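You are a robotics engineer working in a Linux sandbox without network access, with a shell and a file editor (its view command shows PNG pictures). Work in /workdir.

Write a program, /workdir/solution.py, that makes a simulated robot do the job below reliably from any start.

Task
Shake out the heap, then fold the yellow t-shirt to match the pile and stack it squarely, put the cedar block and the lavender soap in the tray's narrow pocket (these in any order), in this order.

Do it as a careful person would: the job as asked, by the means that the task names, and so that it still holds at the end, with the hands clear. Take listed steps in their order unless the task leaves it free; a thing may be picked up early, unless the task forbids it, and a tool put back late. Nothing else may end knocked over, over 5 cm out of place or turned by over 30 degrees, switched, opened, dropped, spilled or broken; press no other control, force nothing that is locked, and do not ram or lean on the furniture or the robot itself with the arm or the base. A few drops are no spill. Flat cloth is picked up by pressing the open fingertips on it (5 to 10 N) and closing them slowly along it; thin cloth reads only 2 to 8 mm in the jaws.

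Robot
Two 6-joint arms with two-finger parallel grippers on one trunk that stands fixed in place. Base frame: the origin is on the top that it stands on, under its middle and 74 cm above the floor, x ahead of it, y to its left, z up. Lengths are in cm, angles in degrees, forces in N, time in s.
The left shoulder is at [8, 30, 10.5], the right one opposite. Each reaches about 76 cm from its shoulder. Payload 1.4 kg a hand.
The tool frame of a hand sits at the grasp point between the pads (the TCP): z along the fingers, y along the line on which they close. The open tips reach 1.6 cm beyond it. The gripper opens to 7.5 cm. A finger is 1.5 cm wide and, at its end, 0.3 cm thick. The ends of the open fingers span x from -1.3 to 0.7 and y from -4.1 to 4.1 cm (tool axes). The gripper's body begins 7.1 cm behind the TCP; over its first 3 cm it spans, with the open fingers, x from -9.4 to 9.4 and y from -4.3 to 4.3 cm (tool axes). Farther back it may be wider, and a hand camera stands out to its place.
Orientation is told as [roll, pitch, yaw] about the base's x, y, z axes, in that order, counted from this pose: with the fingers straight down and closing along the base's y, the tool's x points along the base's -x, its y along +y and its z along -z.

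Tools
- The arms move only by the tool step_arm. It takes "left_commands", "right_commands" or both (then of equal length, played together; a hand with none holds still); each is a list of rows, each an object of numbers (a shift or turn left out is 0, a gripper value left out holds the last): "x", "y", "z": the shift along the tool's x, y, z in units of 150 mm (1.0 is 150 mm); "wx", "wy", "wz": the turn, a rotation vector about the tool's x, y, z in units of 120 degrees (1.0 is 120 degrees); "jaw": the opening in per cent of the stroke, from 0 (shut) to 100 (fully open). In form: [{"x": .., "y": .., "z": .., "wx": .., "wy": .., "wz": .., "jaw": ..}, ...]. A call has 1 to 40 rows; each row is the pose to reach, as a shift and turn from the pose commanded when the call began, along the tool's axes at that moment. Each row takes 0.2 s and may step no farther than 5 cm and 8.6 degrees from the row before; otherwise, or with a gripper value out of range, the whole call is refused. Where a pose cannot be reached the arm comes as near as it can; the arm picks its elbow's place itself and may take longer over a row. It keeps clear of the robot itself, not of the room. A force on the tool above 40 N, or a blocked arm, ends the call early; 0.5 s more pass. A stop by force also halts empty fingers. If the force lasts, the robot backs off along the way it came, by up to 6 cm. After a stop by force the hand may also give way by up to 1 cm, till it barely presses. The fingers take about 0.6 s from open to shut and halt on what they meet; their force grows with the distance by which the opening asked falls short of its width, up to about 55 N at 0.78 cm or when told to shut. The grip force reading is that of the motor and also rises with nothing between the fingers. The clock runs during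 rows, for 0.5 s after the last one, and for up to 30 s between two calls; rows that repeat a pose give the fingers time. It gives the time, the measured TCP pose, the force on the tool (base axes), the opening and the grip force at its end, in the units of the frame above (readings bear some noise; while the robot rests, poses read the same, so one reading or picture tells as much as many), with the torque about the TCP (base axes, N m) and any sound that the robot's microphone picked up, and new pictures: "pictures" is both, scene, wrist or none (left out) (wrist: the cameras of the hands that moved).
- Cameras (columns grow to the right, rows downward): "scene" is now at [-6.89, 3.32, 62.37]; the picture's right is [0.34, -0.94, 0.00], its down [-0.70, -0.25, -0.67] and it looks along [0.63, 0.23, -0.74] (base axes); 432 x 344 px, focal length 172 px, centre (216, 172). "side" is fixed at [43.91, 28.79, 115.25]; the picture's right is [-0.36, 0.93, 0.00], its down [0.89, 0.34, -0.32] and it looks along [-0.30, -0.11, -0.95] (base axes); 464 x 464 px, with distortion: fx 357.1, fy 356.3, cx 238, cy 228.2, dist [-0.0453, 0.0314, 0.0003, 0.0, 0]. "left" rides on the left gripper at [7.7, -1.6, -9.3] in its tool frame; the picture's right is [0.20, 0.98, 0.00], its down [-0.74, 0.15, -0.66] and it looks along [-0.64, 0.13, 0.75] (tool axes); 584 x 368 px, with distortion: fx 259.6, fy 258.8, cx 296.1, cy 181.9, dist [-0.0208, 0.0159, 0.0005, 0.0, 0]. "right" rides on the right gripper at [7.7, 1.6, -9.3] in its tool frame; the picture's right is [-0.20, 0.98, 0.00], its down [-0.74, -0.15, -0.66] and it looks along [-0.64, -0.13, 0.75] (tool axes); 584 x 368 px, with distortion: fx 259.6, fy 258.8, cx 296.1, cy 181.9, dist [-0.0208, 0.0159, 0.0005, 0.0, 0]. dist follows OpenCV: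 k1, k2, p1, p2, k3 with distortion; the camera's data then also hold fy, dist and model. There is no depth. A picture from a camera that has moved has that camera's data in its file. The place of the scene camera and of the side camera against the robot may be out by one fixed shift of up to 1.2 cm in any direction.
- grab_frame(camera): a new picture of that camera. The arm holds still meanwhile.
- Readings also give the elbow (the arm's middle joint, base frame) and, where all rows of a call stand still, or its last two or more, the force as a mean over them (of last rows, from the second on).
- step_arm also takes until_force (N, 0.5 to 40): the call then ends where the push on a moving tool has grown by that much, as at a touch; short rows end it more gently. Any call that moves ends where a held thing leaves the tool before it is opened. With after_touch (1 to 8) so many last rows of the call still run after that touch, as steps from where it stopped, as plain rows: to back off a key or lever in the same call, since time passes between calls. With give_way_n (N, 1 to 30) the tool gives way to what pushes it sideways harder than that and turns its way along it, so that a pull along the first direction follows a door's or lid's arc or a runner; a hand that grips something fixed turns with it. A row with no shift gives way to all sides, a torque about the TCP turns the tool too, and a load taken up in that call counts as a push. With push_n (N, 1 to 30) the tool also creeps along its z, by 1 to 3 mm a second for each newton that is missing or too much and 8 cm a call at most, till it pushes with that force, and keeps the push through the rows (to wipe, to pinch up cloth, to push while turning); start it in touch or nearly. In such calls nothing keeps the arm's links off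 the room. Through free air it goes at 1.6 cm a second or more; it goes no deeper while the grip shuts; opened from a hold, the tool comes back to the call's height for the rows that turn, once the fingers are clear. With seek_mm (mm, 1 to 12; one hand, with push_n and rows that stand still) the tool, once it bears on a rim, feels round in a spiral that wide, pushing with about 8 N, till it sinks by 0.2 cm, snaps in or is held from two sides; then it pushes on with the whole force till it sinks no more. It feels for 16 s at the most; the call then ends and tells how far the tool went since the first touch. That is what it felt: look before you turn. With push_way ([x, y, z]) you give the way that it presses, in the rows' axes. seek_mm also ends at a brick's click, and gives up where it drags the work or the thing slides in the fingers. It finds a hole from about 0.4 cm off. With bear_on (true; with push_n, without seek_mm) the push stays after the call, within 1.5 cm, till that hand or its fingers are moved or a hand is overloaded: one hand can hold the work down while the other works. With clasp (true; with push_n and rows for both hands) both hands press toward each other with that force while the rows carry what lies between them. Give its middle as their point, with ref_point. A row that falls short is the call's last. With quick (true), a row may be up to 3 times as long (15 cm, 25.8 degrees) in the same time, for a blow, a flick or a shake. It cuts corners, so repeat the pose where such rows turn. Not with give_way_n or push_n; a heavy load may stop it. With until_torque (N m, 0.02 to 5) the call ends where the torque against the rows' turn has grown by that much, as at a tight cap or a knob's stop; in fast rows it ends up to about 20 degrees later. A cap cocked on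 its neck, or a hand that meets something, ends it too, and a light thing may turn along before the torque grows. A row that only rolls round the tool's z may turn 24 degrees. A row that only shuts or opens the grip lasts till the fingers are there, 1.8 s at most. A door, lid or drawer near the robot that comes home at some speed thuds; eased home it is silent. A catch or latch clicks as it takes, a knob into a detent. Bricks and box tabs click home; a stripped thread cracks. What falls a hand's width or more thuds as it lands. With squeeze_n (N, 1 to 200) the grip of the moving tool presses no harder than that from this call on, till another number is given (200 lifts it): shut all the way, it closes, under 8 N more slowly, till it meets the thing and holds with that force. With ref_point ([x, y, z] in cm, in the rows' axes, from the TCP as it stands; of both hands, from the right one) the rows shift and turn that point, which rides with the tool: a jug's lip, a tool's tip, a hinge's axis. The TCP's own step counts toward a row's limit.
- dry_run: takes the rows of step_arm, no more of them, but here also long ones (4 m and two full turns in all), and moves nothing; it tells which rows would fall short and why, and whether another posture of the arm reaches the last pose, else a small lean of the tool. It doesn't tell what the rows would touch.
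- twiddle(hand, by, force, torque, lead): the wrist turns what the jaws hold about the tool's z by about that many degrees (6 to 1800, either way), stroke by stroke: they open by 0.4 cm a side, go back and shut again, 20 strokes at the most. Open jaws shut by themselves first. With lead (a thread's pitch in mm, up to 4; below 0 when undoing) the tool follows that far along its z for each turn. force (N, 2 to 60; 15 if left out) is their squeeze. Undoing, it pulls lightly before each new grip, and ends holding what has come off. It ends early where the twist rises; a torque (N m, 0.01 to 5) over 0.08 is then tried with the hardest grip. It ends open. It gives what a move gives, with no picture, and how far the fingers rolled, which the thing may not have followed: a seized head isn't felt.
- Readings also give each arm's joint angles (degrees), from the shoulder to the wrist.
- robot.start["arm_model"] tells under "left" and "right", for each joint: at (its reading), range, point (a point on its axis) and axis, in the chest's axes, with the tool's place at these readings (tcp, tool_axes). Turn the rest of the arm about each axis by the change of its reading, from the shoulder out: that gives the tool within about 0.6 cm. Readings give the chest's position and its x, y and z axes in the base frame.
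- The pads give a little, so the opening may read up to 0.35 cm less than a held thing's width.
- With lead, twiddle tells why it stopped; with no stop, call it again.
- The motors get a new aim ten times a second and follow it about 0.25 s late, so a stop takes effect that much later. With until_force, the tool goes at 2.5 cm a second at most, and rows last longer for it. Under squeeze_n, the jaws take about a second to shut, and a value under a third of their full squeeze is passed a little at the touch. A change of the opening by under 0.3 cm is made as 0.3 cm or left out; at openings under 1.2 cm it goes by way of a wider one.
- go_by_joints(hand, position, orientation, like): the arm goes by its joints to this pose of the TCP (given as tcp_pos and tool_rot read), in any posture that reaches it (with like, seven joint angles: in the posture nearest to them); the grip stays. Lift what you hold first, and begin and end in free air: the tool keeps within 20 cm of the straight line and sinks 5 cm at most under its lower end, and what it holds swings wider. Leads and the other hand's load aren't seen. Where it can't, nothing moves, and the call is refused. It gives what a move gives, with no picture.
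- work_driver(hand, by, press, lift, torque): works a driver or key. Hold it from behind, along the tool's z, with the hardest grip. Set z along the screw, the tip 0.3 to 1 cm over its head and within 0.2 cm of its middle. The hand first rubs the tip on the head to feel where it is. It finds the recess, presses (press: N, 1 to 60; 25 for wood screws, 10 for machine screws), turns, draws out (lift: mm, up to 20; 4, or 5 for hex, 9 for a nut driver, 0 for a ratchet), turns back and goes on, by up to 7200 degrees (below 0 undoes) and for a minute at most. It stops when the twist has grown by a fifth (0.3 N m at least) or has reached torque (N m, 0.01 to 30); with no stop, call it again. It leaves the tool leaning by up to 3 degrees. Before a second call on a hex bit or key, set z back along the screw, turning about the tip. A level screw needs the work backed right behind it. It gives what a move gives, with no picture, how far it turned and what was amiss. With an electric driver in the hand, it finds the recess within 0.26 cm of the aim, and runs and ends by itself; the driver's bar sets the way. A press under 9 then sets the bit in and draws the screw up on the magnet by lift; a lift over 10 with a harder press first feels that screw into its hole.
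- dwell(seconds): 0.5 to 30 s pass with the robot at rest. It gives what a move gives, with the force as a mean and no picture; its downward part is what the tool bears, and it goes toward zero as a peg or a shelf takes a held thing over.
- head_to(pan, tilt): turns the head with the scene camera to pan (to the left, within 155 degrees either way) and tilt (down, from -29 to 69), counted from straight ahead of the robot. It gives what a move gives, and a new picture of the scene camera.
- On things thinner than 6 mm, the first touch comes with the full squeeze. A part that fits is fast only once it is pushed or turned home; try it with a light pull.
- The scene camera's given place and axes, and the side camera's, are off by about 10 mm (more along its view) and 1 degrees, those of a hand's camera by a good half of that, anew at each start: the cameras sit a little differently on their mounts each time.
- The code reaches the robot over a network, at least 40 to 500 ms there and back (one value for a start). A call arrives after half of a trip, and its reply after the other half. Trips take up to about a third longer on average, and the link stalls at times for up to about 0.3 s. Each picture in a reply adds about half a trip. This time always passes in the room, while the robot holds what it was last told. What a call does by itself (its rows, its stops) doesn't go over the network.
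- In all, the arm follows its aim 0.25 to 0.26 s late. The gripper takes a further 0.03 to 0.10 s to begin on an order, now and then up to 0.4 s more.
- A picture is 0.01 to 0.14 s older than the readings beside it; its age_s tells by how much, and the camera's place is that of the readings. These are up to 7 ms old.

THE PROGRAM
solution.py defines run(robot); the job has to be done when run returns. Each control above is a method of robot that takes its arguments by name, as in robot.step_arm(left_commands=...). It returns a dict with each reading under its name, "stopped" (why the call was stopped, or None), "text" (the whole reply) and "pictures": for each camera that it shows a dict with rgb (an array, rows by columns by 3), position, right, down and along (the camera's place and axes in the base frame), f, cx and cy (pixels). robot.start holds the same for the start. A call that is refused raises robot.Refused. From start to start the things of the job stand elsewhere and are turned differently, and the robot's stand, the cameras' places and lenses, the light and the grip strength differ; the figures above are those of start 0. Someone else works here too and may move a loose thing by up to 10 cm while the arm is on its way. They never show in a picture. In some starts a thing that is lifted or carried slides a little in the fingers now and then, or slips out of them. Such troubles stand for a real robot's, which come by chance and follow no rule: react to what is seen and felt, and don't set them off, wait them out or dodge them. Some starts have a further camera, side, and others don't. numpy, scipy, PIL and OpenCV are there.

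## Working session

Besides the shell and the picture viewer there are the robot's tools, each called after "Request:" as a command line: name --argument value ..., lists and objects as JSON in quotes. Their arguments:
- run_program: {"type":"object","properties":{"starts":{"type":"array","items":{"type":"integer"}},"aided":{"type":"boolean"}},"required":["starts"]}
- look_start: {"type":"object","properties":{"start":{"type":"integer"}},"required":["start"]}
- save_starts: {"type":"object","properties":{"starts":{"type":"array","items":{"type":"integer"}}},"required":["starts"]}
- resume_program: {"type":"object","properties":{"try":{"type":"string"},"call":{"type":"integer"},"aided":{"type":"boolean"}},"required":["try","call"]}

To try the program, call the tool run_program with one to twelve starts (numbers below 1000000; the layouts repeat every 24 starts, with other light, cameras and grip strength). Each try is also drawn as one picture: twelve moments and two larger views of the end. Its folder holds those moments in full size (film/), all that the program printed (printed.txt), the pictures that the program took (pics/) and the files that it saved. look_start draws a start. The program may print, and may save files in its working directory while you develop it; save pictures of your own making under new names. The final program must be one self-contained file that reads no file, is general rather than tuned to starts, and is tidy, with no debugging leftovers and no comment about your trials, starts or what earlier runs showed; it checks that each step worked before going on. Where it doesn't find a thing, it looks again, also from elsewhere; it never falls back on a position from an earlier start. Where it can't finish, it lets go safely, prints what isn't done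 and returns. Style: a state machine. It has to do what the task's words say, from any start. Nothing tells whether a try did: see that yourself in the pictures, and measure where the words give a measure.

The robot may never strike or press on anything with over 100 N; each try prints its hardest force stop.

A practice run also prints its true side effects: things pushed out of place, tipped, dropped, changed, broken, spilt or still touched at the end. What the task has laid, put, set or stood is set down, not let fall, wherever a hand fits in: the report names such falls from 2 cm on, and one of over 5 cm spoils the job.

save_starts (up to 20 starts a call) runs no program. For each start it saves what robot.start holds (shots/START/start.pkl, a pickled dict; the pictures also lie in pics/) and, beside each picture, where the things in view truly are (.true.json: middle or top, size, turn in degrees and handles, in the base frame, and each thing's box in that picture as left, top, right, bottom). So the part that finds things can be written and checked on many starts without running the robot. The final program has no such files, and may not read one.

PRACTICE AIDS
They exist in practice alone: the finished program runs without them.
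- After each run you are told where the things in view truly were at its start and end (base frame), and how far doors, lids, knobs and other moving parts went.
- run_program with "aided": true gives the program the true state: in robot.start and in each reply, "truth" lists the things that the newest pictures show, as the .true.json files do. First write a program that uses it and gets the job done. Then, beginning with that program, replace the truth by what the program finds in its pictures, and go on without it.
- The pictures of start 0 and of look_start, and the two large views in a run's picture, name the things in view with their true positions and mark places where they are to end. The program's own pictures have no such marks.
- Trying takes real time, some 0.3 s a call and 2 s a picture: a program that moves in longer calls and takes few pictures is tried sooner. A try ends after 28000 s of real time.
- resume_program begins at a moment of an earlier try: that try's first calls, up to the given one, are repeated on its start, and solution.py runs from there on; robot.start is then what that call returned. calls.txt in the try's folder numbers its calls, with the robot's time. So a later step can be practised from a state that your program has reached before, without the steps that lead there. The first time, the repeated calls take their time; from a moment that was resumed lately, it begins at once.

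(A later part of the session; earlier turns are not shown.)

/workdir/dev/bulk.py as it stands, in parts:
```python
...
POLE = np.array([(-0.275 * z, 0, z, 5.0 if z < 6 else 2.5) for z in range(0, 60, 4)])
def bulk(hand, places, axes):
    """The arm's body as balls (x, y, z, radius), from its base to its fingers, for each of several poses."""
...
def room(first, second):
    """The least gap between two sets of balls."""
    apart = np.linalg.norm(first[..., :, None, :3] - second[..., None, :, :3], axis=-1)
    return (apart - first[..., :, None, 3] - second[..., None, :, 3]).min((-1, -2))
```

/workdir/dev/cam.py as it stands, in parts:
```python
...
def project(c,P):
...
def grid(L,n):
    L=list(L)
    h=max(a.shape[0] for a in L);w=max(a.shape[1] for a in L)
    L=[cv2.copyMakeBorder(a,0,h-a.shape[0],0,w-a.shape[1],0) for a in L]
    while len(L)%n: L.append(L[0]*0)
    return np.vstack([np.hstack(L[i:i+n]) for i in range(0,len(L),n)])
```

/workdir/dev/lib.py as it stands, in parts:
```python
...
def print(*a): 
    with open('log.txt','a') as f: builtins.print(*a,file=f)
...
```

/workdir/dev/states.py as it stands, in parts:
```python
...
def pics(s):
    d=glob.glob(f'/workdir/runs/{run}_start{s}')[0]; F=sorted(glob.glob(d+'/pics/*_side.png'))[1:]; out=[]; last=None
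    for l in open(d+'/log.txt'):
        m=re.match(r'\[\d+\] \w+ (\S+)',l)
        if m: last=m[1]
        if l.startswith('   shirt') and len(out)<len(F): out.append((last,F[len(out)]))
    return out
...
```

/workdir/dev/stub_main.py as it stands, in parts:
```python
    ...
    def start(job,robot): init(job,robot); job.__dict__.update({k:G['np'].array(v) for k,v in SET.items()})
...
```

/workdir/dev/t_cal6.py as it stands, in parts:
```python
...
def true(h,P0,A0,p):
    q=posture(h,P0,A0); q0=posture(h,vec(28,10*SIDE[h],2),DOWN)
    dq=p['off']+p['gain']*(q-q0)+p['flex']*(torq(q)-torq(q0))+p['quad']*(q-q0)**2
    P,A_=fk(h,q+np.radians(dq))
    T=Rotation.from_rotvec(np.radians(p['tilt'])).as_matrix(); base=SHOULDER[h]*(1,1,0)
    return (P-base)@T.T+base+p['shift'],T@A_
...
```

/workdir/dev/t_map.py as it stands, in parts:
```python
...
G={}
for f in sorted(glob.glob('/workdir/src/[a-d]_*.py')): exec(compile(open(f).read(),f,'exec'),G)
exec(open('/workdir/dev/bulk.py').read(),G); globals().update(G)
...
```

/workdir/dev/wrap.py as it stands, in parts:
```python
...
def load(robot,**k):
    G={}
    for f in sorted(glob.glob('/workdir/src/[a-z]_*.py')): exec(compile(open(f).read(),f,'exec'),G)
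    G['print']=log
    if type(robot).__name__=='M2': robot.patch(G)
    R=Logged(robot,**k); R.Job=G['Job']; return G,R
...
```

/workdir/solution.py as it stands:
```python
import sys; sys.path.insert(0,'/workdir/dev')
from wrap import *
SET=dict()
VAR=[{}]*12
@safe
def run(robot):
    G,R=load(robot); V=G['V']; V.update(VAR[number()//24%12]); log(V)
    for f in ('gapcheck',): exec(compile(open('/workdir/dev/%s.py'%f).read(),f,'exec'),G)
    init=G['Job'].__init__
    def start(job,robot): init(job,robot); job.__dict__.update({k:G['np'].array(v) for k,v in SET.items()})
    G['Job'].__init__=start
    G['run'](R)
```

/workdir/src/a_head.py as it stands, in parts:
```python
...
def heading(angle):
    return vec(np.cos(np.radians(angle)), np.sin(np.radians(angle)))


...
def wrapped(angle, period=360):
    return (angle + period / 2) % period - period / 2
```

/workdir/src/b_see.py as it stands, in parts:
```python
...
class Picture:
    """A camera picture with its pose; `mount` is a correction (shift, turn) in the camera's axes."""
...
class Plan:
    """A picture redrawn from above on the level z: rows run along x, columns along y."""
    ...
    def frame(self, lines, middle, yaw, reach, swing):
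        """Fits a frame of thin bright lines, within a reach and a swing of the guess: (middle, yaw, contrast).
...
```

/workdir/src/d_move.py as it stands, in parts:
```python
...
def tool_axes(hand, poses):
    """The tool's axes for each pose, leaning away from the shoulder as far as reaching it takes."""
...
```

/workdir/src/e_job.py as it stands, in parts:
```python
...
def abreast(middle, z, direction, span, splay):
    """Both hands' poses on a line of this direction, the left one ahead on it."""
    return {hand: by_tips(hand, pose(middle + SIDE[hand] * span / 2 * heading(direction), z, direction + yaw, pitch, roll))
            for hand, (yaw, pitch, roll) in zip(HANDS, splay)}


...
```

View /workdir/out/a.png

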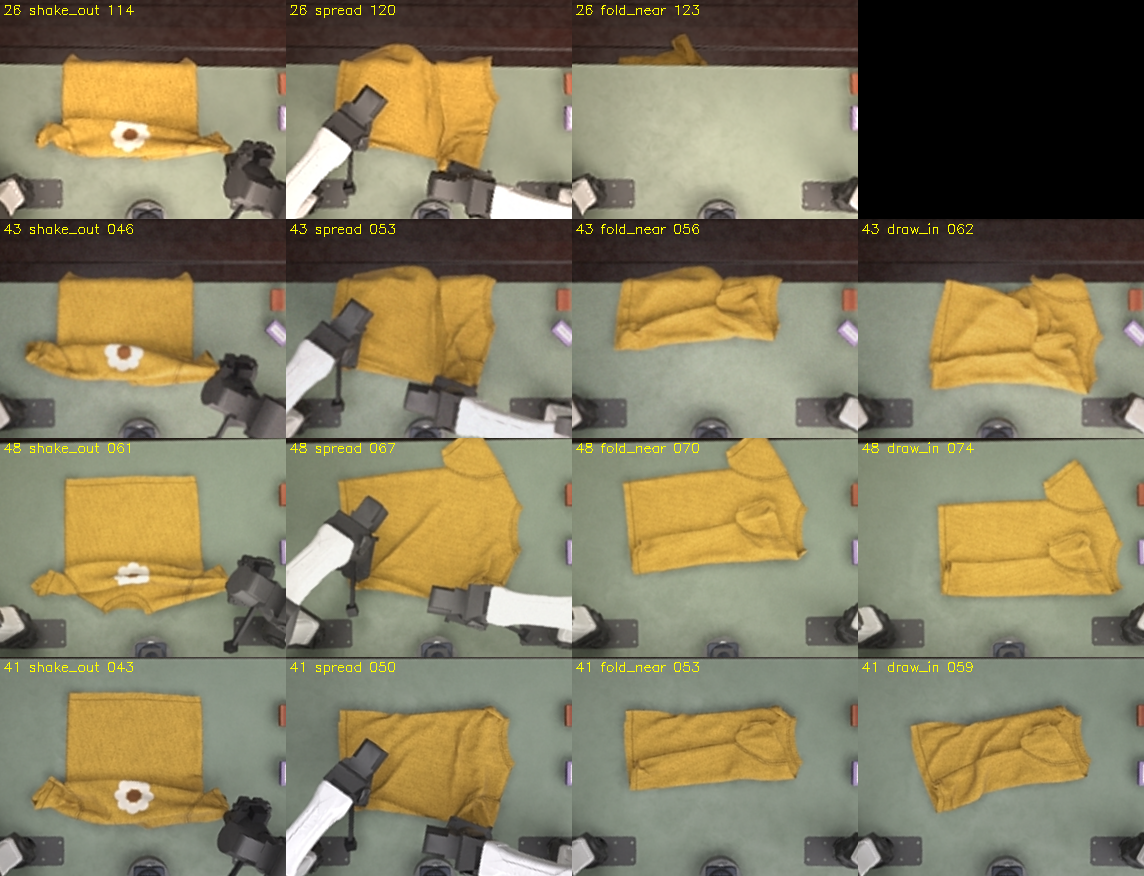

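```bash
cd /workdir/runs; grep -n "" 035_start26/log.txt | sed -n '92,135p' | sed 's/t=[0-9.]* real=[0-9]*//' | grep -v "shirt \[\|head \|recover\|dry " | cut -c1-230 | head -8; cd ../dev; cat mock2.py | head -80; cat > t_tips.py <<'E'
import glob,pickle,numpy as np
G={}
for f in sorted(glob.glob('/workdir/src/[a-z]_*.py')): exec(compile(open(f).read(),f,'exec'),G)
globals().update(G)
for s in range(24):
    d=pickle.load(open(f'/workdir/shots/{s}/start.pkl','rb'))
    t=[x for x in __import__('json').load(open(glob.glob(f'/workdir/shots/{s}/pics/*scene*.true.json')[0])) ] 
    if s==0: print(str(t)[:1500])
    break
E
python3 t_tips.py
```

```text
97:   gap 1.4 row 6 own 3.2 row 2 of 18
98:[96] step shake_out/pinch  | l [9.5,14.7,2.4] [-2,31,1] F[2,2,10] o0.25 g55 | r [18.7,-5.6,2.0] [1,3,55] F[0,2,11] o0.15 g55
99:   > the left forearm leant on something, up to 8 N
100:   gap 1.4 row 2 own 5.3 row 4 of 18
101:[97] step shake_out/carry  | l [38.6,27.0,35.4] [17,-39,-32] F[2,0,4] o0.22 g55 | r [38.7,-17.1,35.4] [-8,-42,34] F[0,0,1] o0.15 g56
102:   > the left forearm leant on something, up to 9 N
103:[98] step shake_out/carry  | l [18.8,24.9,11.4] [-1,0,35] F[1,0,2] o0.22 g56 | r [15.2,-17.4,10.7] [18,-28,-14] F[-1,1,1] o0.15 g55
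104:[99] step shake_out/aside  | l [24.0,41.8,14.8] [0,0,6] F[-2,-1,-2] o4.0 g0
"""Mock with drawn pictures: python3 mock2.py START  (checks logic, row limits, reach)"""
import sys; sys.path.insert(0,'/workdir/dev')
from mock import *
import cv2, cam
def shape(state,front):
    hx=min(front-5,37)
    if state=='spread': return [(hx,20.6),(hx,-10.6),(hx-18,-10.6),(hx-18,-17),(hx-24,-15),(hx-24,24),(hx-18,26),(hx-18,20.6)]
    if state=='fold_near': return [(15,23.5),(15,-3),(9,-6),(9,-13),(15,-16),(26,-19),(36,-19),(46,-16),(54,-13),(52,-6),(46.3,-3),(46.3,23.5)]
    if state=='draw_in': return [(21,23.5),(21,-17),(26,-19),(36,-19),(46,-16),(54,-13),(52,-6),(46.3,-3),(46.3,23.5)]
    g=float(np.clip(front-36,11.5,17)); dy=float(os.environ.get('DY',0))-3.5; a=17+float(os.environ.get('DX',0))
    if state=='fold_far': return [(g,20+dy),(g,-20+dy),(g+5,-22+dy),(g+15,-22+dy),(g+25,-19+dy),(g+34,-12+dy),(g+29,-4+dy),(g+25.3,-4.5+dy),(g+25.3,20+dy)]
    strip=lambda g,h:[(g,h+dy),(g,-20+dy),(g+4,-22+dy),(g+15,-22+dy),(g+19,-20+dy),(g+19,h+dy)]
    if state=='draw_out': return strip(g,20)
    if state=='fold_half': return strip(a,20)
    if state in('fetch_tray','draw_up'): return strip(a,-1)
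    if state=='stack': return strip(a+1.5,-1)
class M2(Mock):
    def __init__(s,i):
        Mock.__init__(s,i); s.pic=cam.load('/workdir/runs/009_start13/pics/003_scene.png')
    def patch(s,G):
        J=G['Job']; Box=G['Box']; view=J.view; T={t['name']:t for t in s.start['truth']}
        tray=[t for n,t in T.items() if n=='drawer tray'][0]; s.tray=np.r_[tray.get('centre',tray.get('top'))[:2],2.]; s.things={'block':np.array([30,-20.]),'soap':np.array([20,-22.])}
        def v(job,*a,**k):
            fr=sys._getframe(1);names=[]
            while fr:
                if fr.f_locals.get('self') is job: names.append(fr.f_code.co_name)
                fr=fr.f_back
            poly=shape('draw_out' if names[-1]=='fold_far' and job.visits['fold_far']>1 else names[-1],job.front); job.look()
            if poly:
                P=G['Picture'](s.pic,job.mount); im=s.pic['rgb'].copy()
                col=im[tuple(P.pixels([20,-12,0])[::-1].astype(int))].astype(float)
                cv2.fillPoly(im,[P.pixels([(10,40,0),(52,40,0),(52,-40,0),(10,-40,0)]).astype(np.int32)],col.tolist())
                cv2.fillPoly(im,[(P.pixels(np.c_[poly,np.full(len(poly),.5)])*8).astype(np.int32)],np.clip(col*np.exp([.29,0,-.57])*1.2,0,255).tolist(),shift=3)
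                job.arms.reading=dict(job.arms.reading,pictures={'scene':dict(s.pic,rgb=im)})
            return view(job,*a,**k)
        J.view=v
        J.find_pile=lambda job,*a,**k: np.array([3.4,0])
        def ft(job):
            far=job.tray is None or job.tray[1]>35
            job.far_view(2.6) if far else job.look()
            job.tray=s.tray.copy()
        J.find_tray=ft
        slide=J.slide_tray
        def sl(job,places): slide(job,places); s.tray=np.array(places[-1],float)
        J.slide_tray=sl
        J.find=lambda job,name:(s.things[name],20)
        put=J.put
        def pt(job,hand,place,yaws): put(job,hand,place,yaws); s.things[s.held]=np.array(place,float)
        J.put=pt
        def small(plan,name,where): s.held=name; s.width=3.3; return [(0,s.things[name],20)]
        G['small_things']=small; G['plate_holes']=lambda *a:None
        take=J.take
        def tk(job,hand,name,*a,**k):
            try: return take(job,hand,name,*a,**k)
            except G['Trouble'] as e:
                if 'missed' not in str(e): raise
                return 90 if k.get('by_ends') else 0
        J.take=tk
        s.rec=[]; step=G['Arms'].step
        def st(arms,rows,**o):
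            fr=sys._getframe(1);names=[]
            while fr:
                if type(fr.f_locals.get('self')) is J: names.append(fr.f_code.co_name)
                fr=fr.f_back
            for i in range(len(next(iter(rows.values())))): s.rec.append(('/'.join(names[::-1][:2]),[(rows[h][i] if h in rows else arms.aim[h])[:2] for h in G['HANDS']]))
            return step(arms,rows,**o)
        G['Arms'].step=st
        G['Plan'].greenest=lambda p,g=G['Plan'].greenest: g(p) if p.seen.any() else np.zeros(2)
    def reply(s,pics=()):
        s.st['stopped']=None
        r=Mock.reply(s,[p for p in pics if p!='scene'])
        if 'scene' in pics: r['pictures']['scene']=s.pic
        return r
    def grab_frame(s,camera): return {'pictures':s.reply([camera])['pictures'],'text':''}
    def step_arm(s,**k):
        r=Mock.step_arm(s,**k); r['left_finger_force']=r['right_finger_force']=50; return r
    def dry_run(s,**k): return {'text':'ok'}
if __name__=='__main__':
    i=int(sys.argv[1]);d=f'/tmp/mock_start{i}';os.makedirs(d,exist_ok=True);os.chdir(d)
    if os.path.exists('log.txt'): os.remove('log.txt')
['time_s', 'things']
```

```bash
cd /workdir/dev; cat mock.py | head -60; grep -h "shake_out/pinch" ../runs/03[245]_start*/log.txt | grep -v STOP | sed 's/.*real=[0-9]*//' | cut -c1-150 | sort | uniq | head -40; ls ../shots/0 ../shots/0/pics
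```

```text
"""Kinematics-only stand-in for the robot: python3 mock.py START [program]"""
import sys,pickle,json,glob,runpy,os,copy,numpy as np
sys.path.insert(0,'/workdir/dev')
from kin import *
class Refused(Exception): pass
class Mock:
    Refused=Refused
    def __init__(s,i):
        s.start=pickle.load(open(f'/workdir/shots/{i%24}/start.pkl','rb'))
        s.start['truth']=json.load(open(f'/workdir/shots/{i%24}/pics/000_side.true.json'))['things']
        s.st={k:v for k,v in s.start.items() if k not in('pictures','arm_model')};s.st['text']=''
        s.cmd={h:(np.array(s.st[h+'_tcp_pos']),rpy(*s.st[h+'_tool_rot'])) for h in ARM}
        s.q={h:ARM[h].q0.copy() for h in ARM}
    def reply(s,pics=()):
        for h in ARM:
            p,R,_,_=ARM[h].fk(s.q[h]);s.st[h+'_tcp_pos']=[round(float(x),2) for x in p];s.st[h+'_tool_rot']=[round(float(x),1) for x in torpy(R)]
            q=list(s.q[h]);s.st[h+'_joint angles']=q[:2]+[0]+q[2:]
        s.st['time_s']=round(s.st['time_s'],1)
        return dict(s.st,pictures={c:s.start['pictures'][c] for c in pics})
    def step_arm(s,left_commands=None,right_commands=None,pictures=None,quick=False,**k):
        m=3 if quick else 1;moved=[]
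        for h,rows in(('left',left_commands),('right',right_commands)):
            if not rows: continue
            moved.append(h);assert len(rows)<=40
            p0,R0=s.cmd[h];pp,Rp=p0,R0;worst=0
            for r in rows:
                p=p0+R0@np.array([r.get(a,0) for a in'xyz'])*15;R=R0@Rot.from_rotvec(np.radians([120*r.get(a,0) for a in('wx','wy','wz')])).as_matrix()
                if np.linalg.norm(p-pp)>5*m or np.degrees(Rot.from_matrix(Rp.T@R).magnitude())>8.6*m: raise Refused('row too long')
                s.q[h],e=ARM[h].ik(p,R,s.q[h]);pp,Rp=p,R
                if e>max(.3,worst): worst=e;w=(p,torpy(R),s.q[h])
                if 'jaw' in r: s.st[h+'_opening']=max(.5,r['jaw']*.075)
            if worst: print('MOCK: falls short',h,round(worst,1),*w,file=sys.stderr)
            s.cmd[h]=(pp,Rp);n=len(rows)
        s.st['time_s']+=n*.2+.7
        return s.reply({None:[],'none':[],'scene':['scene'],'wrist':moved,'both':['scene']+moved}[pictures])
    def go_by_joints(s,hand,position,orientation,like=None):
        q,e=ARM[hand].ik(np.array(position),rpy(*orientation),s.q[hand],200)
        if e>.1: raise Refused(f'no way {q} {e}')
        s.q[hand]=q;s.cmd[hand]=(np.array(position),rpy(*orientation));s.st['time_s']+=1.5;return s.reply()
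    def head_to(s,pan,tilt): s.st['time_s']+=1.2;return s.reply(['scene'])
    def grab_frame(s,camera): return s.reply([camera])
    def dwell(s,seconds): s.st['time_s']+=seconds;return s.reply()
if __name__=='__main__':
    i=int(sys.argv[1]);d=f'/tmp/mock_start{i}';os.makedirs(d,exist_ok=True);os.chdir(d)
    m=Mock(i);runpy.run_path(sys.argv[2] if len(sys.argv)>2 else '/workdir/solution.py')['run'](m);print('mock time',m.st['time_s'])
 | l [10.9,13.4,2.0] [-1,1,10] F[1,2,14] o0.29 g56 | r [20.1,-5.2,2.2] [2,-1,52] F[0,2,9] o0.27 g56
 | l [11.2,12.6,1.9] [-4,1,10] F[1,-1,11] o0.26 g56 | r [20.3,-5.5,2.1] [2,-1,54] F[0,2,10] o0.27 g56
 | l [12.1,8.9,1.9] [-4,2,30] F[0,2,15] o0.27 g46 | r [27.3,-4.4,2.1] [1,-1,72] F[0,1,8] o0.29 g54
 | l [12.2,10.0,1.9] [-3,1,28] F[0,0,10] o0.22 g55 | r [26.2,-3.6,2.3] [1,-2,70] F[-1,-1,8] o0.47 g55
 | l [12.9,15.7,2.2] [-4,1,26] F[2,1,16] o0.27 g52 | r [25.4,3.9,2.1] [1,-1,70] F[1,2,5] o0.27 g52
 | l [15.7,9.6,2.5] [0,1,16] F[0,0,-2] o0.29 g25
 | l [16.2,8.5,1.9] [-3,1,16] F[-1,1,9] o0.31 g24 | r [27.9,-6.8,2.0] [1,-1,60] F[0,2,8] o0.2 g51
 | l [16.7,9.3,1.9] [-4,0,20] F[0,1,9] o0.22 g51 | r [28.8,-7.3,1.8] [0,-1,62] F[-1,0,4] o0.24 g51
 | l [18.6,18.8,2.0] [-4,0,30] F[0,1,12] o0.22 g60 | r [33.8,7.3,2.1] [0,-10,79] F[2,2,6] o0.23 g60
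 | l [19.1,19.6,2.0] [-3,0,35] F[0,0,12] o0.19 g60 | r [33.9,6.8,2.1] [0,-11,75] F[2,3,7] o0.23 g60
 | l [19.7,11.6,1.8] [0,0,7] F[0,2,9] o0.31 g56 | r [27.1,-8.0,2.2] [2,-1,48] F[0,1,8] o0.32 g57
 | l [20.4,11.0,1.7] [-4,0,11] F[1,-1,11] o0.24 g57 | r [27.7,-8.8,2.0] [1,-1,53] F[-1,0,8] o0.29 g57
 | l [23.9,24.5,1.7] [-2,0,14] F[0,-2,11] o0.22 g55 | r [33.6,6.3,2.1] [1,-11,54] F[-3,-3,4] o0.31 g56
 | l [24.1,24.4,1.7] [-2,0,14] F[0,0,12] o0.22 g55 | r [33.9,6.2,2.3] [1,-1,57] F[0,2,4] o0.34 g26
 | l [28.3,10.3,1.8] [-2,0,8] F[0,0,7] o0.29 g44 | r [35.9,-9.6,2.0] [1,-1,49] F[2,3,7] o0.29 g54
 | l [28.4,-0.8,2.0] [-2,0,-5] F[1,1,4] o0.3 g56 | r [31.3,-20.6,1.8] [1,-1,35] F[0,1,8] o0.27 g56
 | l [28.5,10.0,1.9] [-1,0,7] F[2,-2,8] o0.31 g55 | r [35.8,-9.6,2.0] [1,-1,47] F[2,0,7] o0.29 g54
 | l [28.8,-0.7,2.0] [-2,0,-8] F[1,0,5] o0.21 g56 | r [31.4,-21.4,1.7] [2,-1,34] F[2,1,8] o0.24 g55
 | l [31.1,18.4,1.7] [-2,0,6] F[0,-2,8] o0.24 g53 | r [38.7,-1.2,2.3] [0,-1,47] F[1,2,5] o0.27 g60
 | l [31.2,18.6,1.7] [-2,0,8] F[2,-1,8] o0.2 g59 | r [38.3,-0.5,2.3] [1,-2,49] F[1,3,7] o0.44 g36
 | l [31.4,8.3,2.0] [-2,0,10] F[-1,0,6] o0.29 g42 | r [39.8,-9.5,2.0] [0,-1,48] F[-2,-1,4] o0.36 g21
 | l [32.2,9.5,1.9] [-2,-1,8] F[4,-1,7] o0.19 g50 | r [40.4,-9.4,2.0] [0,-1,50] F[1,2,6] o0.29 g49
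 | l [9.2,14.1,2.0] [-4,0,-25] F[-1,0,12] o0.28 g55 | r [19.9,-3.4,2.1] [1,-1,55] F[1,2,9] o0.22 g55
 | l [9.5,14.7,2.4] [-2,31,1] F[2,2,10] o0.25 g55 | r [18.7,-5.6,2.0] [1,3,55] F[0,2,11] o0.15 g55
 | r [34.0,6.1,3.2] [1,0,57] F[-1,0,0] o0.31 g26
 | r [39.8,-9.5,3.1] [0,-1,48] F[0,-1,0] o0.36 g21
../shots/0:
pics
start.pkl

../shots/0/pics:
000_left.json
000_left.png
000_left.true.json
000_right.json
000_right.png
000_right.true.json
000_scene.json
000_scene.png
000_scene.true.json
000_side.json
000_side.png
000_side.true.json
```

```bash
cd /workdir/dev; tail -8 mock2.py; cat probe_sol.py; cat t_hold.py | head -30; cat ed.py; grep -n "draw_in\|^drag" ../runs/035_start41/log.txt | cut -c1-260
```

```text
    def step_arm(s,**k):
        r=Mock.step_arm(s,**k); r['left_finger_force']=r['right_finger_force']=50; return r
    def dry_run(s,**k): return {'text':'ok'}
if __name__=='__main__':
    i=int(sys.argv[1]);d=f'/tmp/mock_start{i}';os.makedirs(d,exist_ok=True);os.chdir(d)
    if os.path.exists('log.txt'): os.remove('log.txt')
    m=M2(i);runpy.run_path(sys.argv[2] if len(sys.argv)>2 else '/workdir/solution.py')['run'](m);print('mock time',m.st['time_s'])
    if os.environ.get('REC'): pickle.dump(m.rec,open(os.environ['REC'],'wb'))
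"""as solution.py: dry-runs the recorded mock paths in /workdir/out/rec/*.pkl"""
import sys; sys.path.insert(0,'/workdir/dev')
from wrap import *
import pickle
from scipy.spatial.transform import Rotation as Rot
@safe
def run(robot):
    G,R=load(robot,side=False); job=G['Job'](robot); job.survey(); A=job.arms; H=G['HANDS']
    files=sorted(glob.glob('/workdir/out/rec/*.pkl'))[number()//24%4::4]
    for f in files:
        rec=pickle.load(open(f,'rb')); P=np.array([[r[1][k][0] for k in(0,1)] for r in rec]); Q=np.array([[r[1][k][1] for k in(0,1)] for r in rec])
        home=np.flatnonzero(np.abs(P-[(24,42,15),(24,-42,15)]).max((1,2))<0.2)
        for a,b in zip(home,home[1:]):
            if b-a<4: continue
            F=np.c_[P.reshape(len(P),-1),15*Q.reshape(len(Q),-1)]; idx=list(range(a,b+1))
            while len(idx)>41:
                X=F[idx]; d=X[2:]-X[:-2]; e=X[1:-1]-X[:-2]; t=np.clip((e*d).sum(1)/((d*d).sum(1)+1e-9),0,1)
                idx.pop(1+int(np.linalg.norm(e-t[:,None]*d,axis=1).argmin()))
            idx=idx[1:]
            try: t=robot.dry_run(**{h+'_commands':[G['row_between'](A.aim[h],(P[i,k],Q[i,k])) for i in idx] for k,h in enumerate(H)})['text']
            except robot.Refused as e: log(f[-14:],rec[a+3][0],'refused',str(e)[:100]); continue
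            if 'fall short' in t:
                import re
                for l in t.split('\n'):
                    m=re.search(r'(left|right).*?row (\d+)',l)
                    if m:
                        i=idx[int(m[2])-1]; k=H.index(m[1]); log(f[-14:],rec[i][0],P[i,k].round(1),Rot.from_matrix(Q[i,k]@G['DOWN']).as_euler('ZYX',degrees=True).round()*(1,-1,1),l[:230].replace('hand would fall short','').replace('the arm would meet',''))
    log('done')
from t_hand import *
exec(open('/workdir/dev/bulk.py').read())
import itertools
def B(h,ps): ps=np.array(ps,float); return bulk(h,ps[:,:3],tool_axes(h,ps))
corners_=[(33,-11),(30,-12),(37,-9),(35,-14),(28,-10)]
Ls=[B('left',[pose(c,z,-90,0) for z in (0.7,8)]) for c in corners_]
out=[]
EYE=vec(-6,0,62)
for x,y,z,yaw,p,r in itertools.product((14,16,19),(-16,-19),(7,11,15),range(-60,121,20),(-15,0,15,30),(-15,0,15,30)):
    ps=pose((x,y),z,yaw,p,r)[None]
    if joint_margin('right',ps[:,:3],plain_axes(ps))[0]<4: continue
    b=B('right',ps); own=min(room(b[:,14:],b[:,:7])[0],room(b,POLE)[0])
    if own<2.5: continue
    g=[room(L,b).min() for L in Ls]
    vis=min(room(np.c_[np.linspace(EYE,(*c,0),40),np.zeros(40)][None],b)[0] for c in corners_)
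    out.append((np.mean(g),ps[0],np.round(g,1),round(own,1),round(vis,1)))
out.sort(key=lambda o:-o[0])
for Y in (-16,-19):
  for Z in (7,11,15):
    for o in [o for o in out if o[1][1]==Y and o[1][2]==Z][:4]: print(*o[1:])
b=B('right',[pose((19,-23),8,10)]); print([room(L,b).min().round(1) for L in Ls])
print('left end')
for x,y in ((16,24),(18,26),(20,27),(22,27)):
  for z in (7,14):
    best=[]
    for yaw,p,r in itertools.product((-30,0,30),(-20,0),(0,)):
        ps=pose((x,y),z,yaw,p,r)[None]; b=B('left',ps); best.append((round(room(b[:,14:],b[:,:7])[0],1),yaw,p))
    print(x,y,z,best)
import re
class Ed:
    def __init__(s,f='/workdir/src/e_job.py'): s.f=f; s.s=open(f).read()
    def rep(s,a,b):
        assert s.s.count(a)>=1,a
        s.s=s.s.replace(a,b,1)
    def method(s,name,new):
        m=re.search(r'    def %s\(.*?(?=\n\n    def |\n\n    # ----|\n\n\n\S|\n\Z)'%name,s.s,re.S); assert m,name
        s.s=s.s[:m.start()]+new.strip('\n')+s.s[m.end():]
    def func(s,name,new):
        m=re.search(r'(?<=\n)def %s\(.*?(?=\n\n\n\S|\n\Z)'%name,s.s,re.S); assert m,name
        s.s=s.s[:m.start()]+new.strip('\n')+s.s[m.end():]
    def save(s): open(s.f,'w').write(s.s)
45:drag {'left': array([22.58710287, 20.38292556,  0.7       ,  5.80442873,  0.        ,
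50:[45] step draw_in/drag/pinch t=114.0 real=702 | l [22.6,19.1,1.9] [-3,0,1] F[-1,1,12] o0.35 g60 | r [26.4,-16.5,1.9] [3,0,8] F[0,0,8] o0.12 g2
51:[46] step draw_in/drag/pinch t=115.7 real=724 | r [26.0,-17.2,2.4] [1,1,8] F[0,0,-2] o0.1 g0
53:[47] step draw_in/drag/carry t=117.6 real=746 | l [17.4,13.4,2.7] [-1,0,-4] F[1,1,2] o0.34 g60 | r [17.5,-23.1,2.6] [0,0,3] F[0,1,-1] o0.1 g0
55:[48] step draw_in/drag/let_go/aside t=125.8 real=792 | l [23.7,42.6,14.6] [1,0,-4] F[-2,-1,-1] o3.04 g0 | r [23.9,-42.8,14.8] [-1,0,3] F[-2,1,-2] o2.99 g0
59:drag {'left': array([32.64662321, 20.99977534,  0.7       ,  9.9510026 ,  0.        ,
```

```bash
cd /workdir/dev; cat cam.py; python3 - <<'E'
import json
t=json.load(open('/workdir/shots/16/pics/000_side.true.json'))
for x in t['things']: print(str(x)[:420])
E
ls ../runs/035_start40/pics | tail -8; tail -20 ../runs/035_start40/printed.txt | cut -c1-400; tail -3 ../runs/035_start40/calls.txt
```

```text
import numpy as np, cv2, json, pickle
def project(c,P):
    P=np.asarray(P,float)-np.asarray(c['position'])
    x=P@np.asarray(c['right']);y=P@np.asarray(c['down']);z=P@np.asarray(c['along'])
    z=np.where(z<1e-3,np.nan,z)
    x=x/z;y=y/z
    if 'dist' in c:
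        k1,k2,p1,p2,k3=c['dist'];r2=x*x+y*y;g=1+k1*r2+k2*r2*r2+k3*r2**3
        x,y=x*g+2*p1*x*y+p2*(r2+2*x*x),y*g+p1*(r2+2*y*y)+2*p2*x*y
    return np.stack([c['f']*x+c['cx'],c.get('fy',c['f'])*y+c['cy']],-1)
def ortho(c,xr=(-45,60),yr=(-50,95),s=6,z=0,gridl=True):
    xs=np.arange(xr[1],xr[0],-1/s);ys=np.arange(yr[1],yr[0],-1/s)
    X,Y=np.meshgrid(xs,ys,indexing='ij')
    uv=np.nan_to_num(project(c,np.stack([X,Y,X*0+z],-1)),nan=-10).astype(np.float32)
    im=cv2.remap(np.ascontiguousarray(c['rgb'][:,:,::-1]),uv[...,0],uv[...,1],cv2.INTER_CUBIC)
    if gridl:
        for x in range(-100,100,10):
            for y in range(-100,100,10):
                p=(int((yr[1]-y)*s),int((xr[1]-x)*s)); cv2.drawMarker(im,p,(255,255,0),0,5)
        for x in range(-100,100,10): cv2.putText(im,str(x),(0,int((xr[1]-x)*s)),0,.4,(255,255,0))
        for y in range(-100,100,10): cv2.putText(im,str(y),(int((yr[1]-y)*s),10),0,.4,(255,255,0))
    return im
def load(p):
    p=p.rsplit('.',1)[0] if p.endswith(('.png','.json')) else p
    c=json.load(open(p+'.json'));c['rgb']=cv2.imread(p+'.png')[:,:,::-1].copy();return c
def grid(L,n):
    L=list(L)
    h=max(a.shape[0] for a in L);w=max(a.shape[1] for a in L)
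    L=[cv2.copyMakeBorder(a,0,h-a.shape[0],0,w-a.shape[1],0) for a in L]
    while len(L)%n: L.append(L[0]*0)
    return np.vstack([np.hstack(L[i:i+n]) for i in range(0,len(L),n)])
{'name': 'yellow t-shirt', 'centre': [21.7, 0.8, 3.2], 'corners': [[32.3, -3.0, 0.4], [15.6, 12.0, 0.8], [11.4, 4.1, 0.2], [29.9, -8.2, 0.3]], 'top_z': 11.1, 'own_corners': [[29.5, 2.2, 0.1], [22.4, 0.6, 0.1], [15.7, 10.1, 0.1], [28.1, -6.2, 0.1]], 'lies_open': 0.21, 'neck': [13.1, 2.1, 0.5], 'box': [178, 148, 238, 206]}
{'name': 'cedar block', 'centre': [31.0, -21.0, 1.0], 'size': [5.0, 3.2, 2.0], 'yaw': 110.0, 'tilt': 0, 'foot_top_z': [0.0, 2.0], 'box': [181, 107, 194, 124]}
{'name': "tray's narrow pocket", 'top': [8.0, 59.8, 0.4], 'size': [24.0, 5.4], 'yaw': 86.0}
{'name': 'lavender soap', 'centre': [22.6, -23.2, 1.0], 'size': [5.6, 3.4, 2.0], 'yaw': 105.0, 'tilt': 0, 'foot_top_z': [0.0, 2.0], 'box': [205, 102, 218, 120]}
{'name': 'folded t-shirt', 'centre': [25.5, 58.9, 3.6], 'size': [18.9, 22.9, 2.1], 'yaw': 87.0, 'tilt': 0, 'foot_top_z': [2.6, 4.7], 'box': [139, 321, 217, 388]}
{'name': 'folded t-shirt', 'centre': [24.8, 59.1, 1.5], 'size': [18.9, 22.9, 2.1], 'yaw': 86.0, 'tilt': 0, 'foot_top_z': [0.3, 2.7], 'box': [151, 319, 219, 385]}
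{'name': 'drawer tray', 'centre': [22.2, 58.9, 1.3], 'size': [25.5, 35.0, 2.6], 'yaw': 86.0, 'tilt': 0, 'foot_top_z': [0.0, 2.6], 'box': [124, 302, 253, 406]}
175_left.json
175_left.png
177_left.json
177_left.png
178_scene.json
178_scene.png
179_side.json
179_side.png
162 369.1 s step_arm
163 370.6 s step_arm
164 370.7 s grab_frame
```

```bash
cd /workdir/dev; cat > final.py <<'E'
"""final.py RUN starts.. -> out/a.png : last side picture in the tray's frame, pile outline (from the first picture) in red"""
import sys,glob,os,json
from cam import *
G={}
for f in sorted(glob.glob('/workdir/src/[a-d]_*.py')): exec(compile(open(f).read(),f,'exec'),G)
globals().update({k:v for k,v in G.items() if k not in('load','grid')})
LINES=(-17.2,-11.2,17.2),(-12.45,12.45)
def tray(c,guess,yaw,reach=7):
    p=Plan(Picture(c),(-15,60),(-35,95),2.6); return p.frame(LINES,np.array(guess),yaw,reach,14)
def local(c,t,z,S=10):
    a=np.arange(-20,20,1/S); b=np.arange(15,-15,-1/S); A,B=np.meshgrid(a,b)
    P=t.middle+A[...,None]*heading(t.yaw)+B[...,None]*heading(t.yaw+90)
    uv=project(c,np.dstack([P,0*A+z])).astype(np.float32)
    return cv2.remap(np.ascontiguousarray(c['rgb'][:,:,::-1]),uv[...,0],uv[...,1],cv2.INTER_CUBIC),A,B
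L=[]
for s in sys.argv[2:]:
    d=f'/workdir/runs/{sys.argv[1]}_start{s}'; F=sorted(glob.glob(d+'/pics/*_side.png'))
    T=json.load(open(f'/workdir/shots/{int(s)%24}/pics/000_side.true.json'))['things']
    tr=[t for t in T if t['name']=='drawer tray'][0]; pl=max([t for t in T if t['name']=='folded t-shirt'],key=lambda t:t['centre'][2])
    yaw=wrapped(tr['yaw']-90,180); off=np.array(pl['centre'][:2])-tr['centre'][:2]; off=np.array([off@heading(yaw),off@heading(yaw+90)]); py=wrapped(pl['yaw']-tr['yaw'],180)
    best=None
    for f in F[::-1][:int(os.environ.get('BACK',1))]:
        c=load(f)
        t=max([tray(c,tr['centre'][:2],yaw),tray(c,(28,-4),-88)],key=lambda t:t.contrast)
        if best is None or t.contrast>best[0].contrast: best=t,c
    t,c=best
    im,A,B=local(c,t,5.6); l=np.log(im.astype(float)+6); m=((l[...,1]-l[...,0]>0.45)&(l[...,2]-l[...,1]>0.03)&(l[...,2]-l[...,1]<0.5)).astype(np.uint8)
    m=cv2.morphologyEx(m,cv2.MORPH_OPEN,np.ones((5,5))); n,lab,st,_=cv2.connectedComponentsWithStats(m)
    txt=''
    if n>1:
        m=ndimage.binary_fill_holes(lab==1+st[1:,4].argmax()); P=np.c_[A[m],B[m]]-off; u=P@heading(py); v=P@heading(py+90)
        q=lambda x:np.quantile(x,(.003,.997))
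        e=np.r_[q(u)-(-11.45,11.45),q(v)-(-9.45,9.45)]*(-1,1,-1,1)
        txt='collar%+.1f fold%+.1f R%+.1f L%+.1f %.1fx%.1f f%.2f'%(*e,np.ptp(q(u)),np.ptp(q(v)),m.sum()/100/np.ptp(q(u))/np.ptp(q(v)))
    box=np.array([off+a*11.45*heading(py)+b*9.45*heading(py+90) for a,b in((1,1),(1,-1),(-1,-1),(-1,1))])
    cv2.polylines(im,[np.int32(np.c_[(box[:,0]+20)*10,(15-box[:,1])*10])],True,(0,0,255),1)
    cv2.putText(im,s,(3,14),0,.5,(0,255,255),1); cv2.putText(im,txt,(3,294),0,.42,(0,0,0),3); cv2.putText(im,txt,(3,294),0,.42,(255,255,255),1); print(s,txt,'tray',t.middle.round(1),t.yaw,'was',tr['centre'][:2],yaw); L.append(im)
cv2.imwrite('/workdir/out/a.png',grid(L,3))
E
python3 final.py 035 29 38 45 33 40 30 36
```

```text
29 collar+2.2 fold-1.3 R-2.1 L+2.0 23.8x18.8 f0.82 tray [26.1 58. ] -1.5 was [24.9, 58.4] 1.0
38 collar+2.9 fold-1.5 R-2.1 L+1.6 24.3x18.4 f0.62 tray [27.2 54.2] -1.5 was [26.7, 53.9] -1.0
45 collar+2.3 fold-0.6 R-4.0 L+2.1 24.6x17.0 f0.58 tray [27.4 60.1] -10.0 was [25.5, 58.0] 0.0
33 collar+1.6 fold-1.4 R+0.1 L+3.1 23.1x22.1 f0.78 tray [31.6 63.5] 0.0 was [30.5, 63.0] 0.0
40 collar+0.8 fold-0.8 R-3.9 L+0.7 22.8x15.6 f0.55 tray [23.5 57. ] -4.5 was [22.2, 58.9] -4.0
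30 collar+1.0 fold-1.6 R-3.5 L+1.4 22.3x16.8 f0.63 tray [23.2 57.3] 0.0 was [22.6, 58.9] 1.0
36 collar+2.4 fold-0.0 R+1.2 L-1.2 25.3x18.9 f0.40 tray [32. 43.] -1.5 was [30.0, 43.8] -1.0
```

View /workdir/out/a.png

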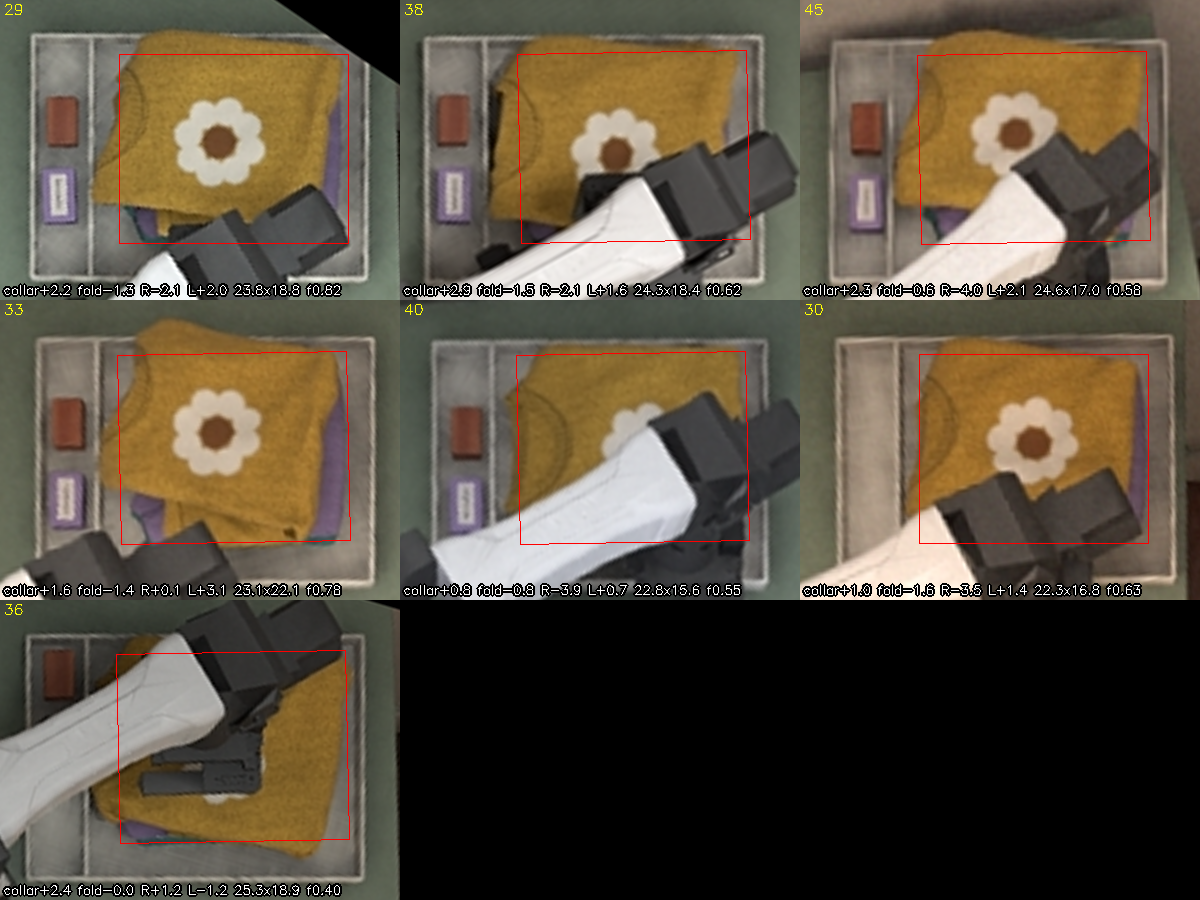

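```bash
cd /workdir/runs; grep -h "^laid" 035_start*/log.txt | sed 's/array//g; s/np.float64//g; s/\(\.[0-9]\)[0-9]*/\1/g'; cd ../dev; cat > t_fold.py <<'E'
import glob,numpy as np
G={}
for f in sorted(glob.glob('/workdir/src/[a-z]_*.py')): exec(compile(open(f).read(),f,'exec'),G)
exec(open('/workdir/dev/bulk.py').read(),G); globals().update(G)
def B(h,p): ps=np.array([p],float); return bulk(h,ps[:,:3],tool_axes(h,ps))
def gaps(P):
    b=[B(h,P[h]) for h in HANDS]; return room(*b)[0].round(1),[(room(x[:,14:],x[:,:7])[0].round(1),room(x,POLE)[0].round(1)) for x in b]
if __name__=='__main__':
  for mid,z,d in(((26.5,-4.5),.7,0),((28.5,-4.5),.7,0),((28.5,-2.5),5.4,4),((30,-2.5),5.4,0)):
    for sp in (((10,-25,-8),(22,24,0)),((10,-25,-8),(22,24,-10)),((10,-25,-10),(12,24,-12)),((5,-25,-10),(15,26,-12)),((10,-25,-10),(30,20,-12))):
        print(mid,z,sp,str(gaps(abreast(vec(*mid),z,d,15.5,sp))).replace('np.float64',''))
E
python3 t_fold.py
```

```text
laid [11.8 62.4] [((0.7), ([12.3, 62.7 ]), 88)]
laid [11.5 54.7] [((1.4), ([12.0, 55.0]), 88)]
laid [13.9 56.9] [((1.4), ([15.2, 56.6]), 86)]
laid [13.4 49.3] [((1.3), ([14.4, 49.2]), 86)]
laid [16.9 67.4] [((0.9), ([17.4, 67.4]), 88)]
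laid [16.8 59.6] [((1.1), ([17.3, 59.5]), 88)]
laid [16.4 52.1] [((1.8), ([17.2, 52.6]), 86)]
laid [16.1  44.5] [((1.3), ([16.5, 44.8]), 92)]
laid [13.4 58.2 ] [((1.5), ([13.9, 58.8]), 86)]
laid [13.2 50.6] [((1.1), ([13.6 , 51.0]), 88)]
laid [ 8.9 62.6] [((0.9), ([ 9.4, 63.0]), 88)]
laid [ 8.4 55.2] [((1.3), ([ 8.9, 55.4]), 84)]
laid [14.4 67.1] [((0.7), ([14.9, 67.0]), 88)]
laid [13.9 59.7] [((1.3), ([14.4, 59.5]), 86), ((3.5), ([27.1, 75.3]), 160)]
laid [13.0 61.9] [((0.9), ([13.5, 61.8]), 90)]
laid [13.3  61.9] [((1.4), ([13.8, 61.6 ]), 80)]
laid [17.1 67.4] [((1.3), ([18.0, 67.0]), 96)]
laid [17.0 59.8 ] [((1.4), ([17.9, 59.4]), 86)]
(26.5, -4.5) 0.7 ((10, -25, -8), (22, 24, 0)) ((5.2), [((17.0), (21.2)), ((12.5), (5.2))])
(26.5, -4.5) 0.7 ((10, -25, -8), (22, 24, -10)) ((5.9), [((17.0), (21.2)), ((14.3), (3.4))])
(26.5, -4.5) 0.7 ((10, -25, -10), (12, 24, -12)) ((5.5), [((17.5), (21.2)), ((16.8), (1.6))])
(26.5, -4.5) 0.7 ((5, -25, -10), (15, 26, -12)) ((5.9), [((16.1), (21.2)), ((16.2), (1.8))])
(26.5, -4.5) 0.7 ((10, -25, -10), (30, 20, -12)) ((5.8), [((17.5), (21.2)), ((13.2), (4.8))])
(28.5, -4.5) 0.7 ((10, -25, -8), (22, 24, 0)) ((4.7), [((16.9), (21.2)), ((12.8), (6.6))])
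(28.5, -4.5) 0.7 ((10, -25, -8), (22, 24, -10)) ((5.3), [((16.9), (21.2)), ((14.5), (5.0))])
(28.5, -4.5) 0.7 ((10, -25, -10), (12, 24, -12)) ((4.8), [((16.9), (21.2)), ((16.9), (3.4))])
(28.5, -4.5) 0.7 ((5, -25, -10), (15, 26, -12)) ((5.3), [((16.0), (21.2)), ((16.3), (3.5))])
(28.5, -4.5) 0.7 ((10, -25, -10), (30, 20, -12)) ((4.9), [((16.9), (21.2)), ((13.4), (6.3))])
(28.5, -2.5) 5.4 ((10, -25, -8), (22, 24, 0)) ((4.7), [((16.6), (21.2)), ((13.0), (7.9))])
(28.5, -2.5) 5.4 ((10, -25, -8), (22, 24, -10)) ((5.2), [((16.6), (21.2)), ((14.6), (6.4))])
(28.5, -2.5) 5.4 ((10, -25, -10), (12, 24, -12)) ((5.0), [((16.7), (21.2)), ((17.0), (4.9))])
(28.5, -2.5) 5.4 ((5, -25, -10), (15, 26, -12)) ((5.2), [((15.8), (21.2)), ((16.3), (4.9))])
(28.5, -2.5) 5.4 ((10, -25, -10), (30, 20, -12)) ((5.3), [((16.7), (21.2)), ((13.8), (7.8))])
(30, -2.5) 5.4 ((10, -25, -8), (22, 24, 0)) ((3.8), [((16.0), (21.2)), ((14.5), (8.1))])
(30, -2.5) 5.4 ((10, -25, -8), (22, 24, -10)) ((4.3), [((16.0), (21.2)), ((16.2), (6.8))])
(30, -2.5) 5.4 ((10, -25, -10), (12, 24, -12)) ((3.3), [((16.0), (21.2)), ((18.6), (5.7))])
(30, -2.5) 5.4 ((5, -25, -10), (15, 26, -12)) ((3.8), [((15.2), (21.2)), ((17.9), (5.5))])
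(30, -2.5) 5.4 ((10, -25, -10), (30, 20, -12)) ((3.7), [((16.0), (21.2)), ((15.3), (8.1))])
```

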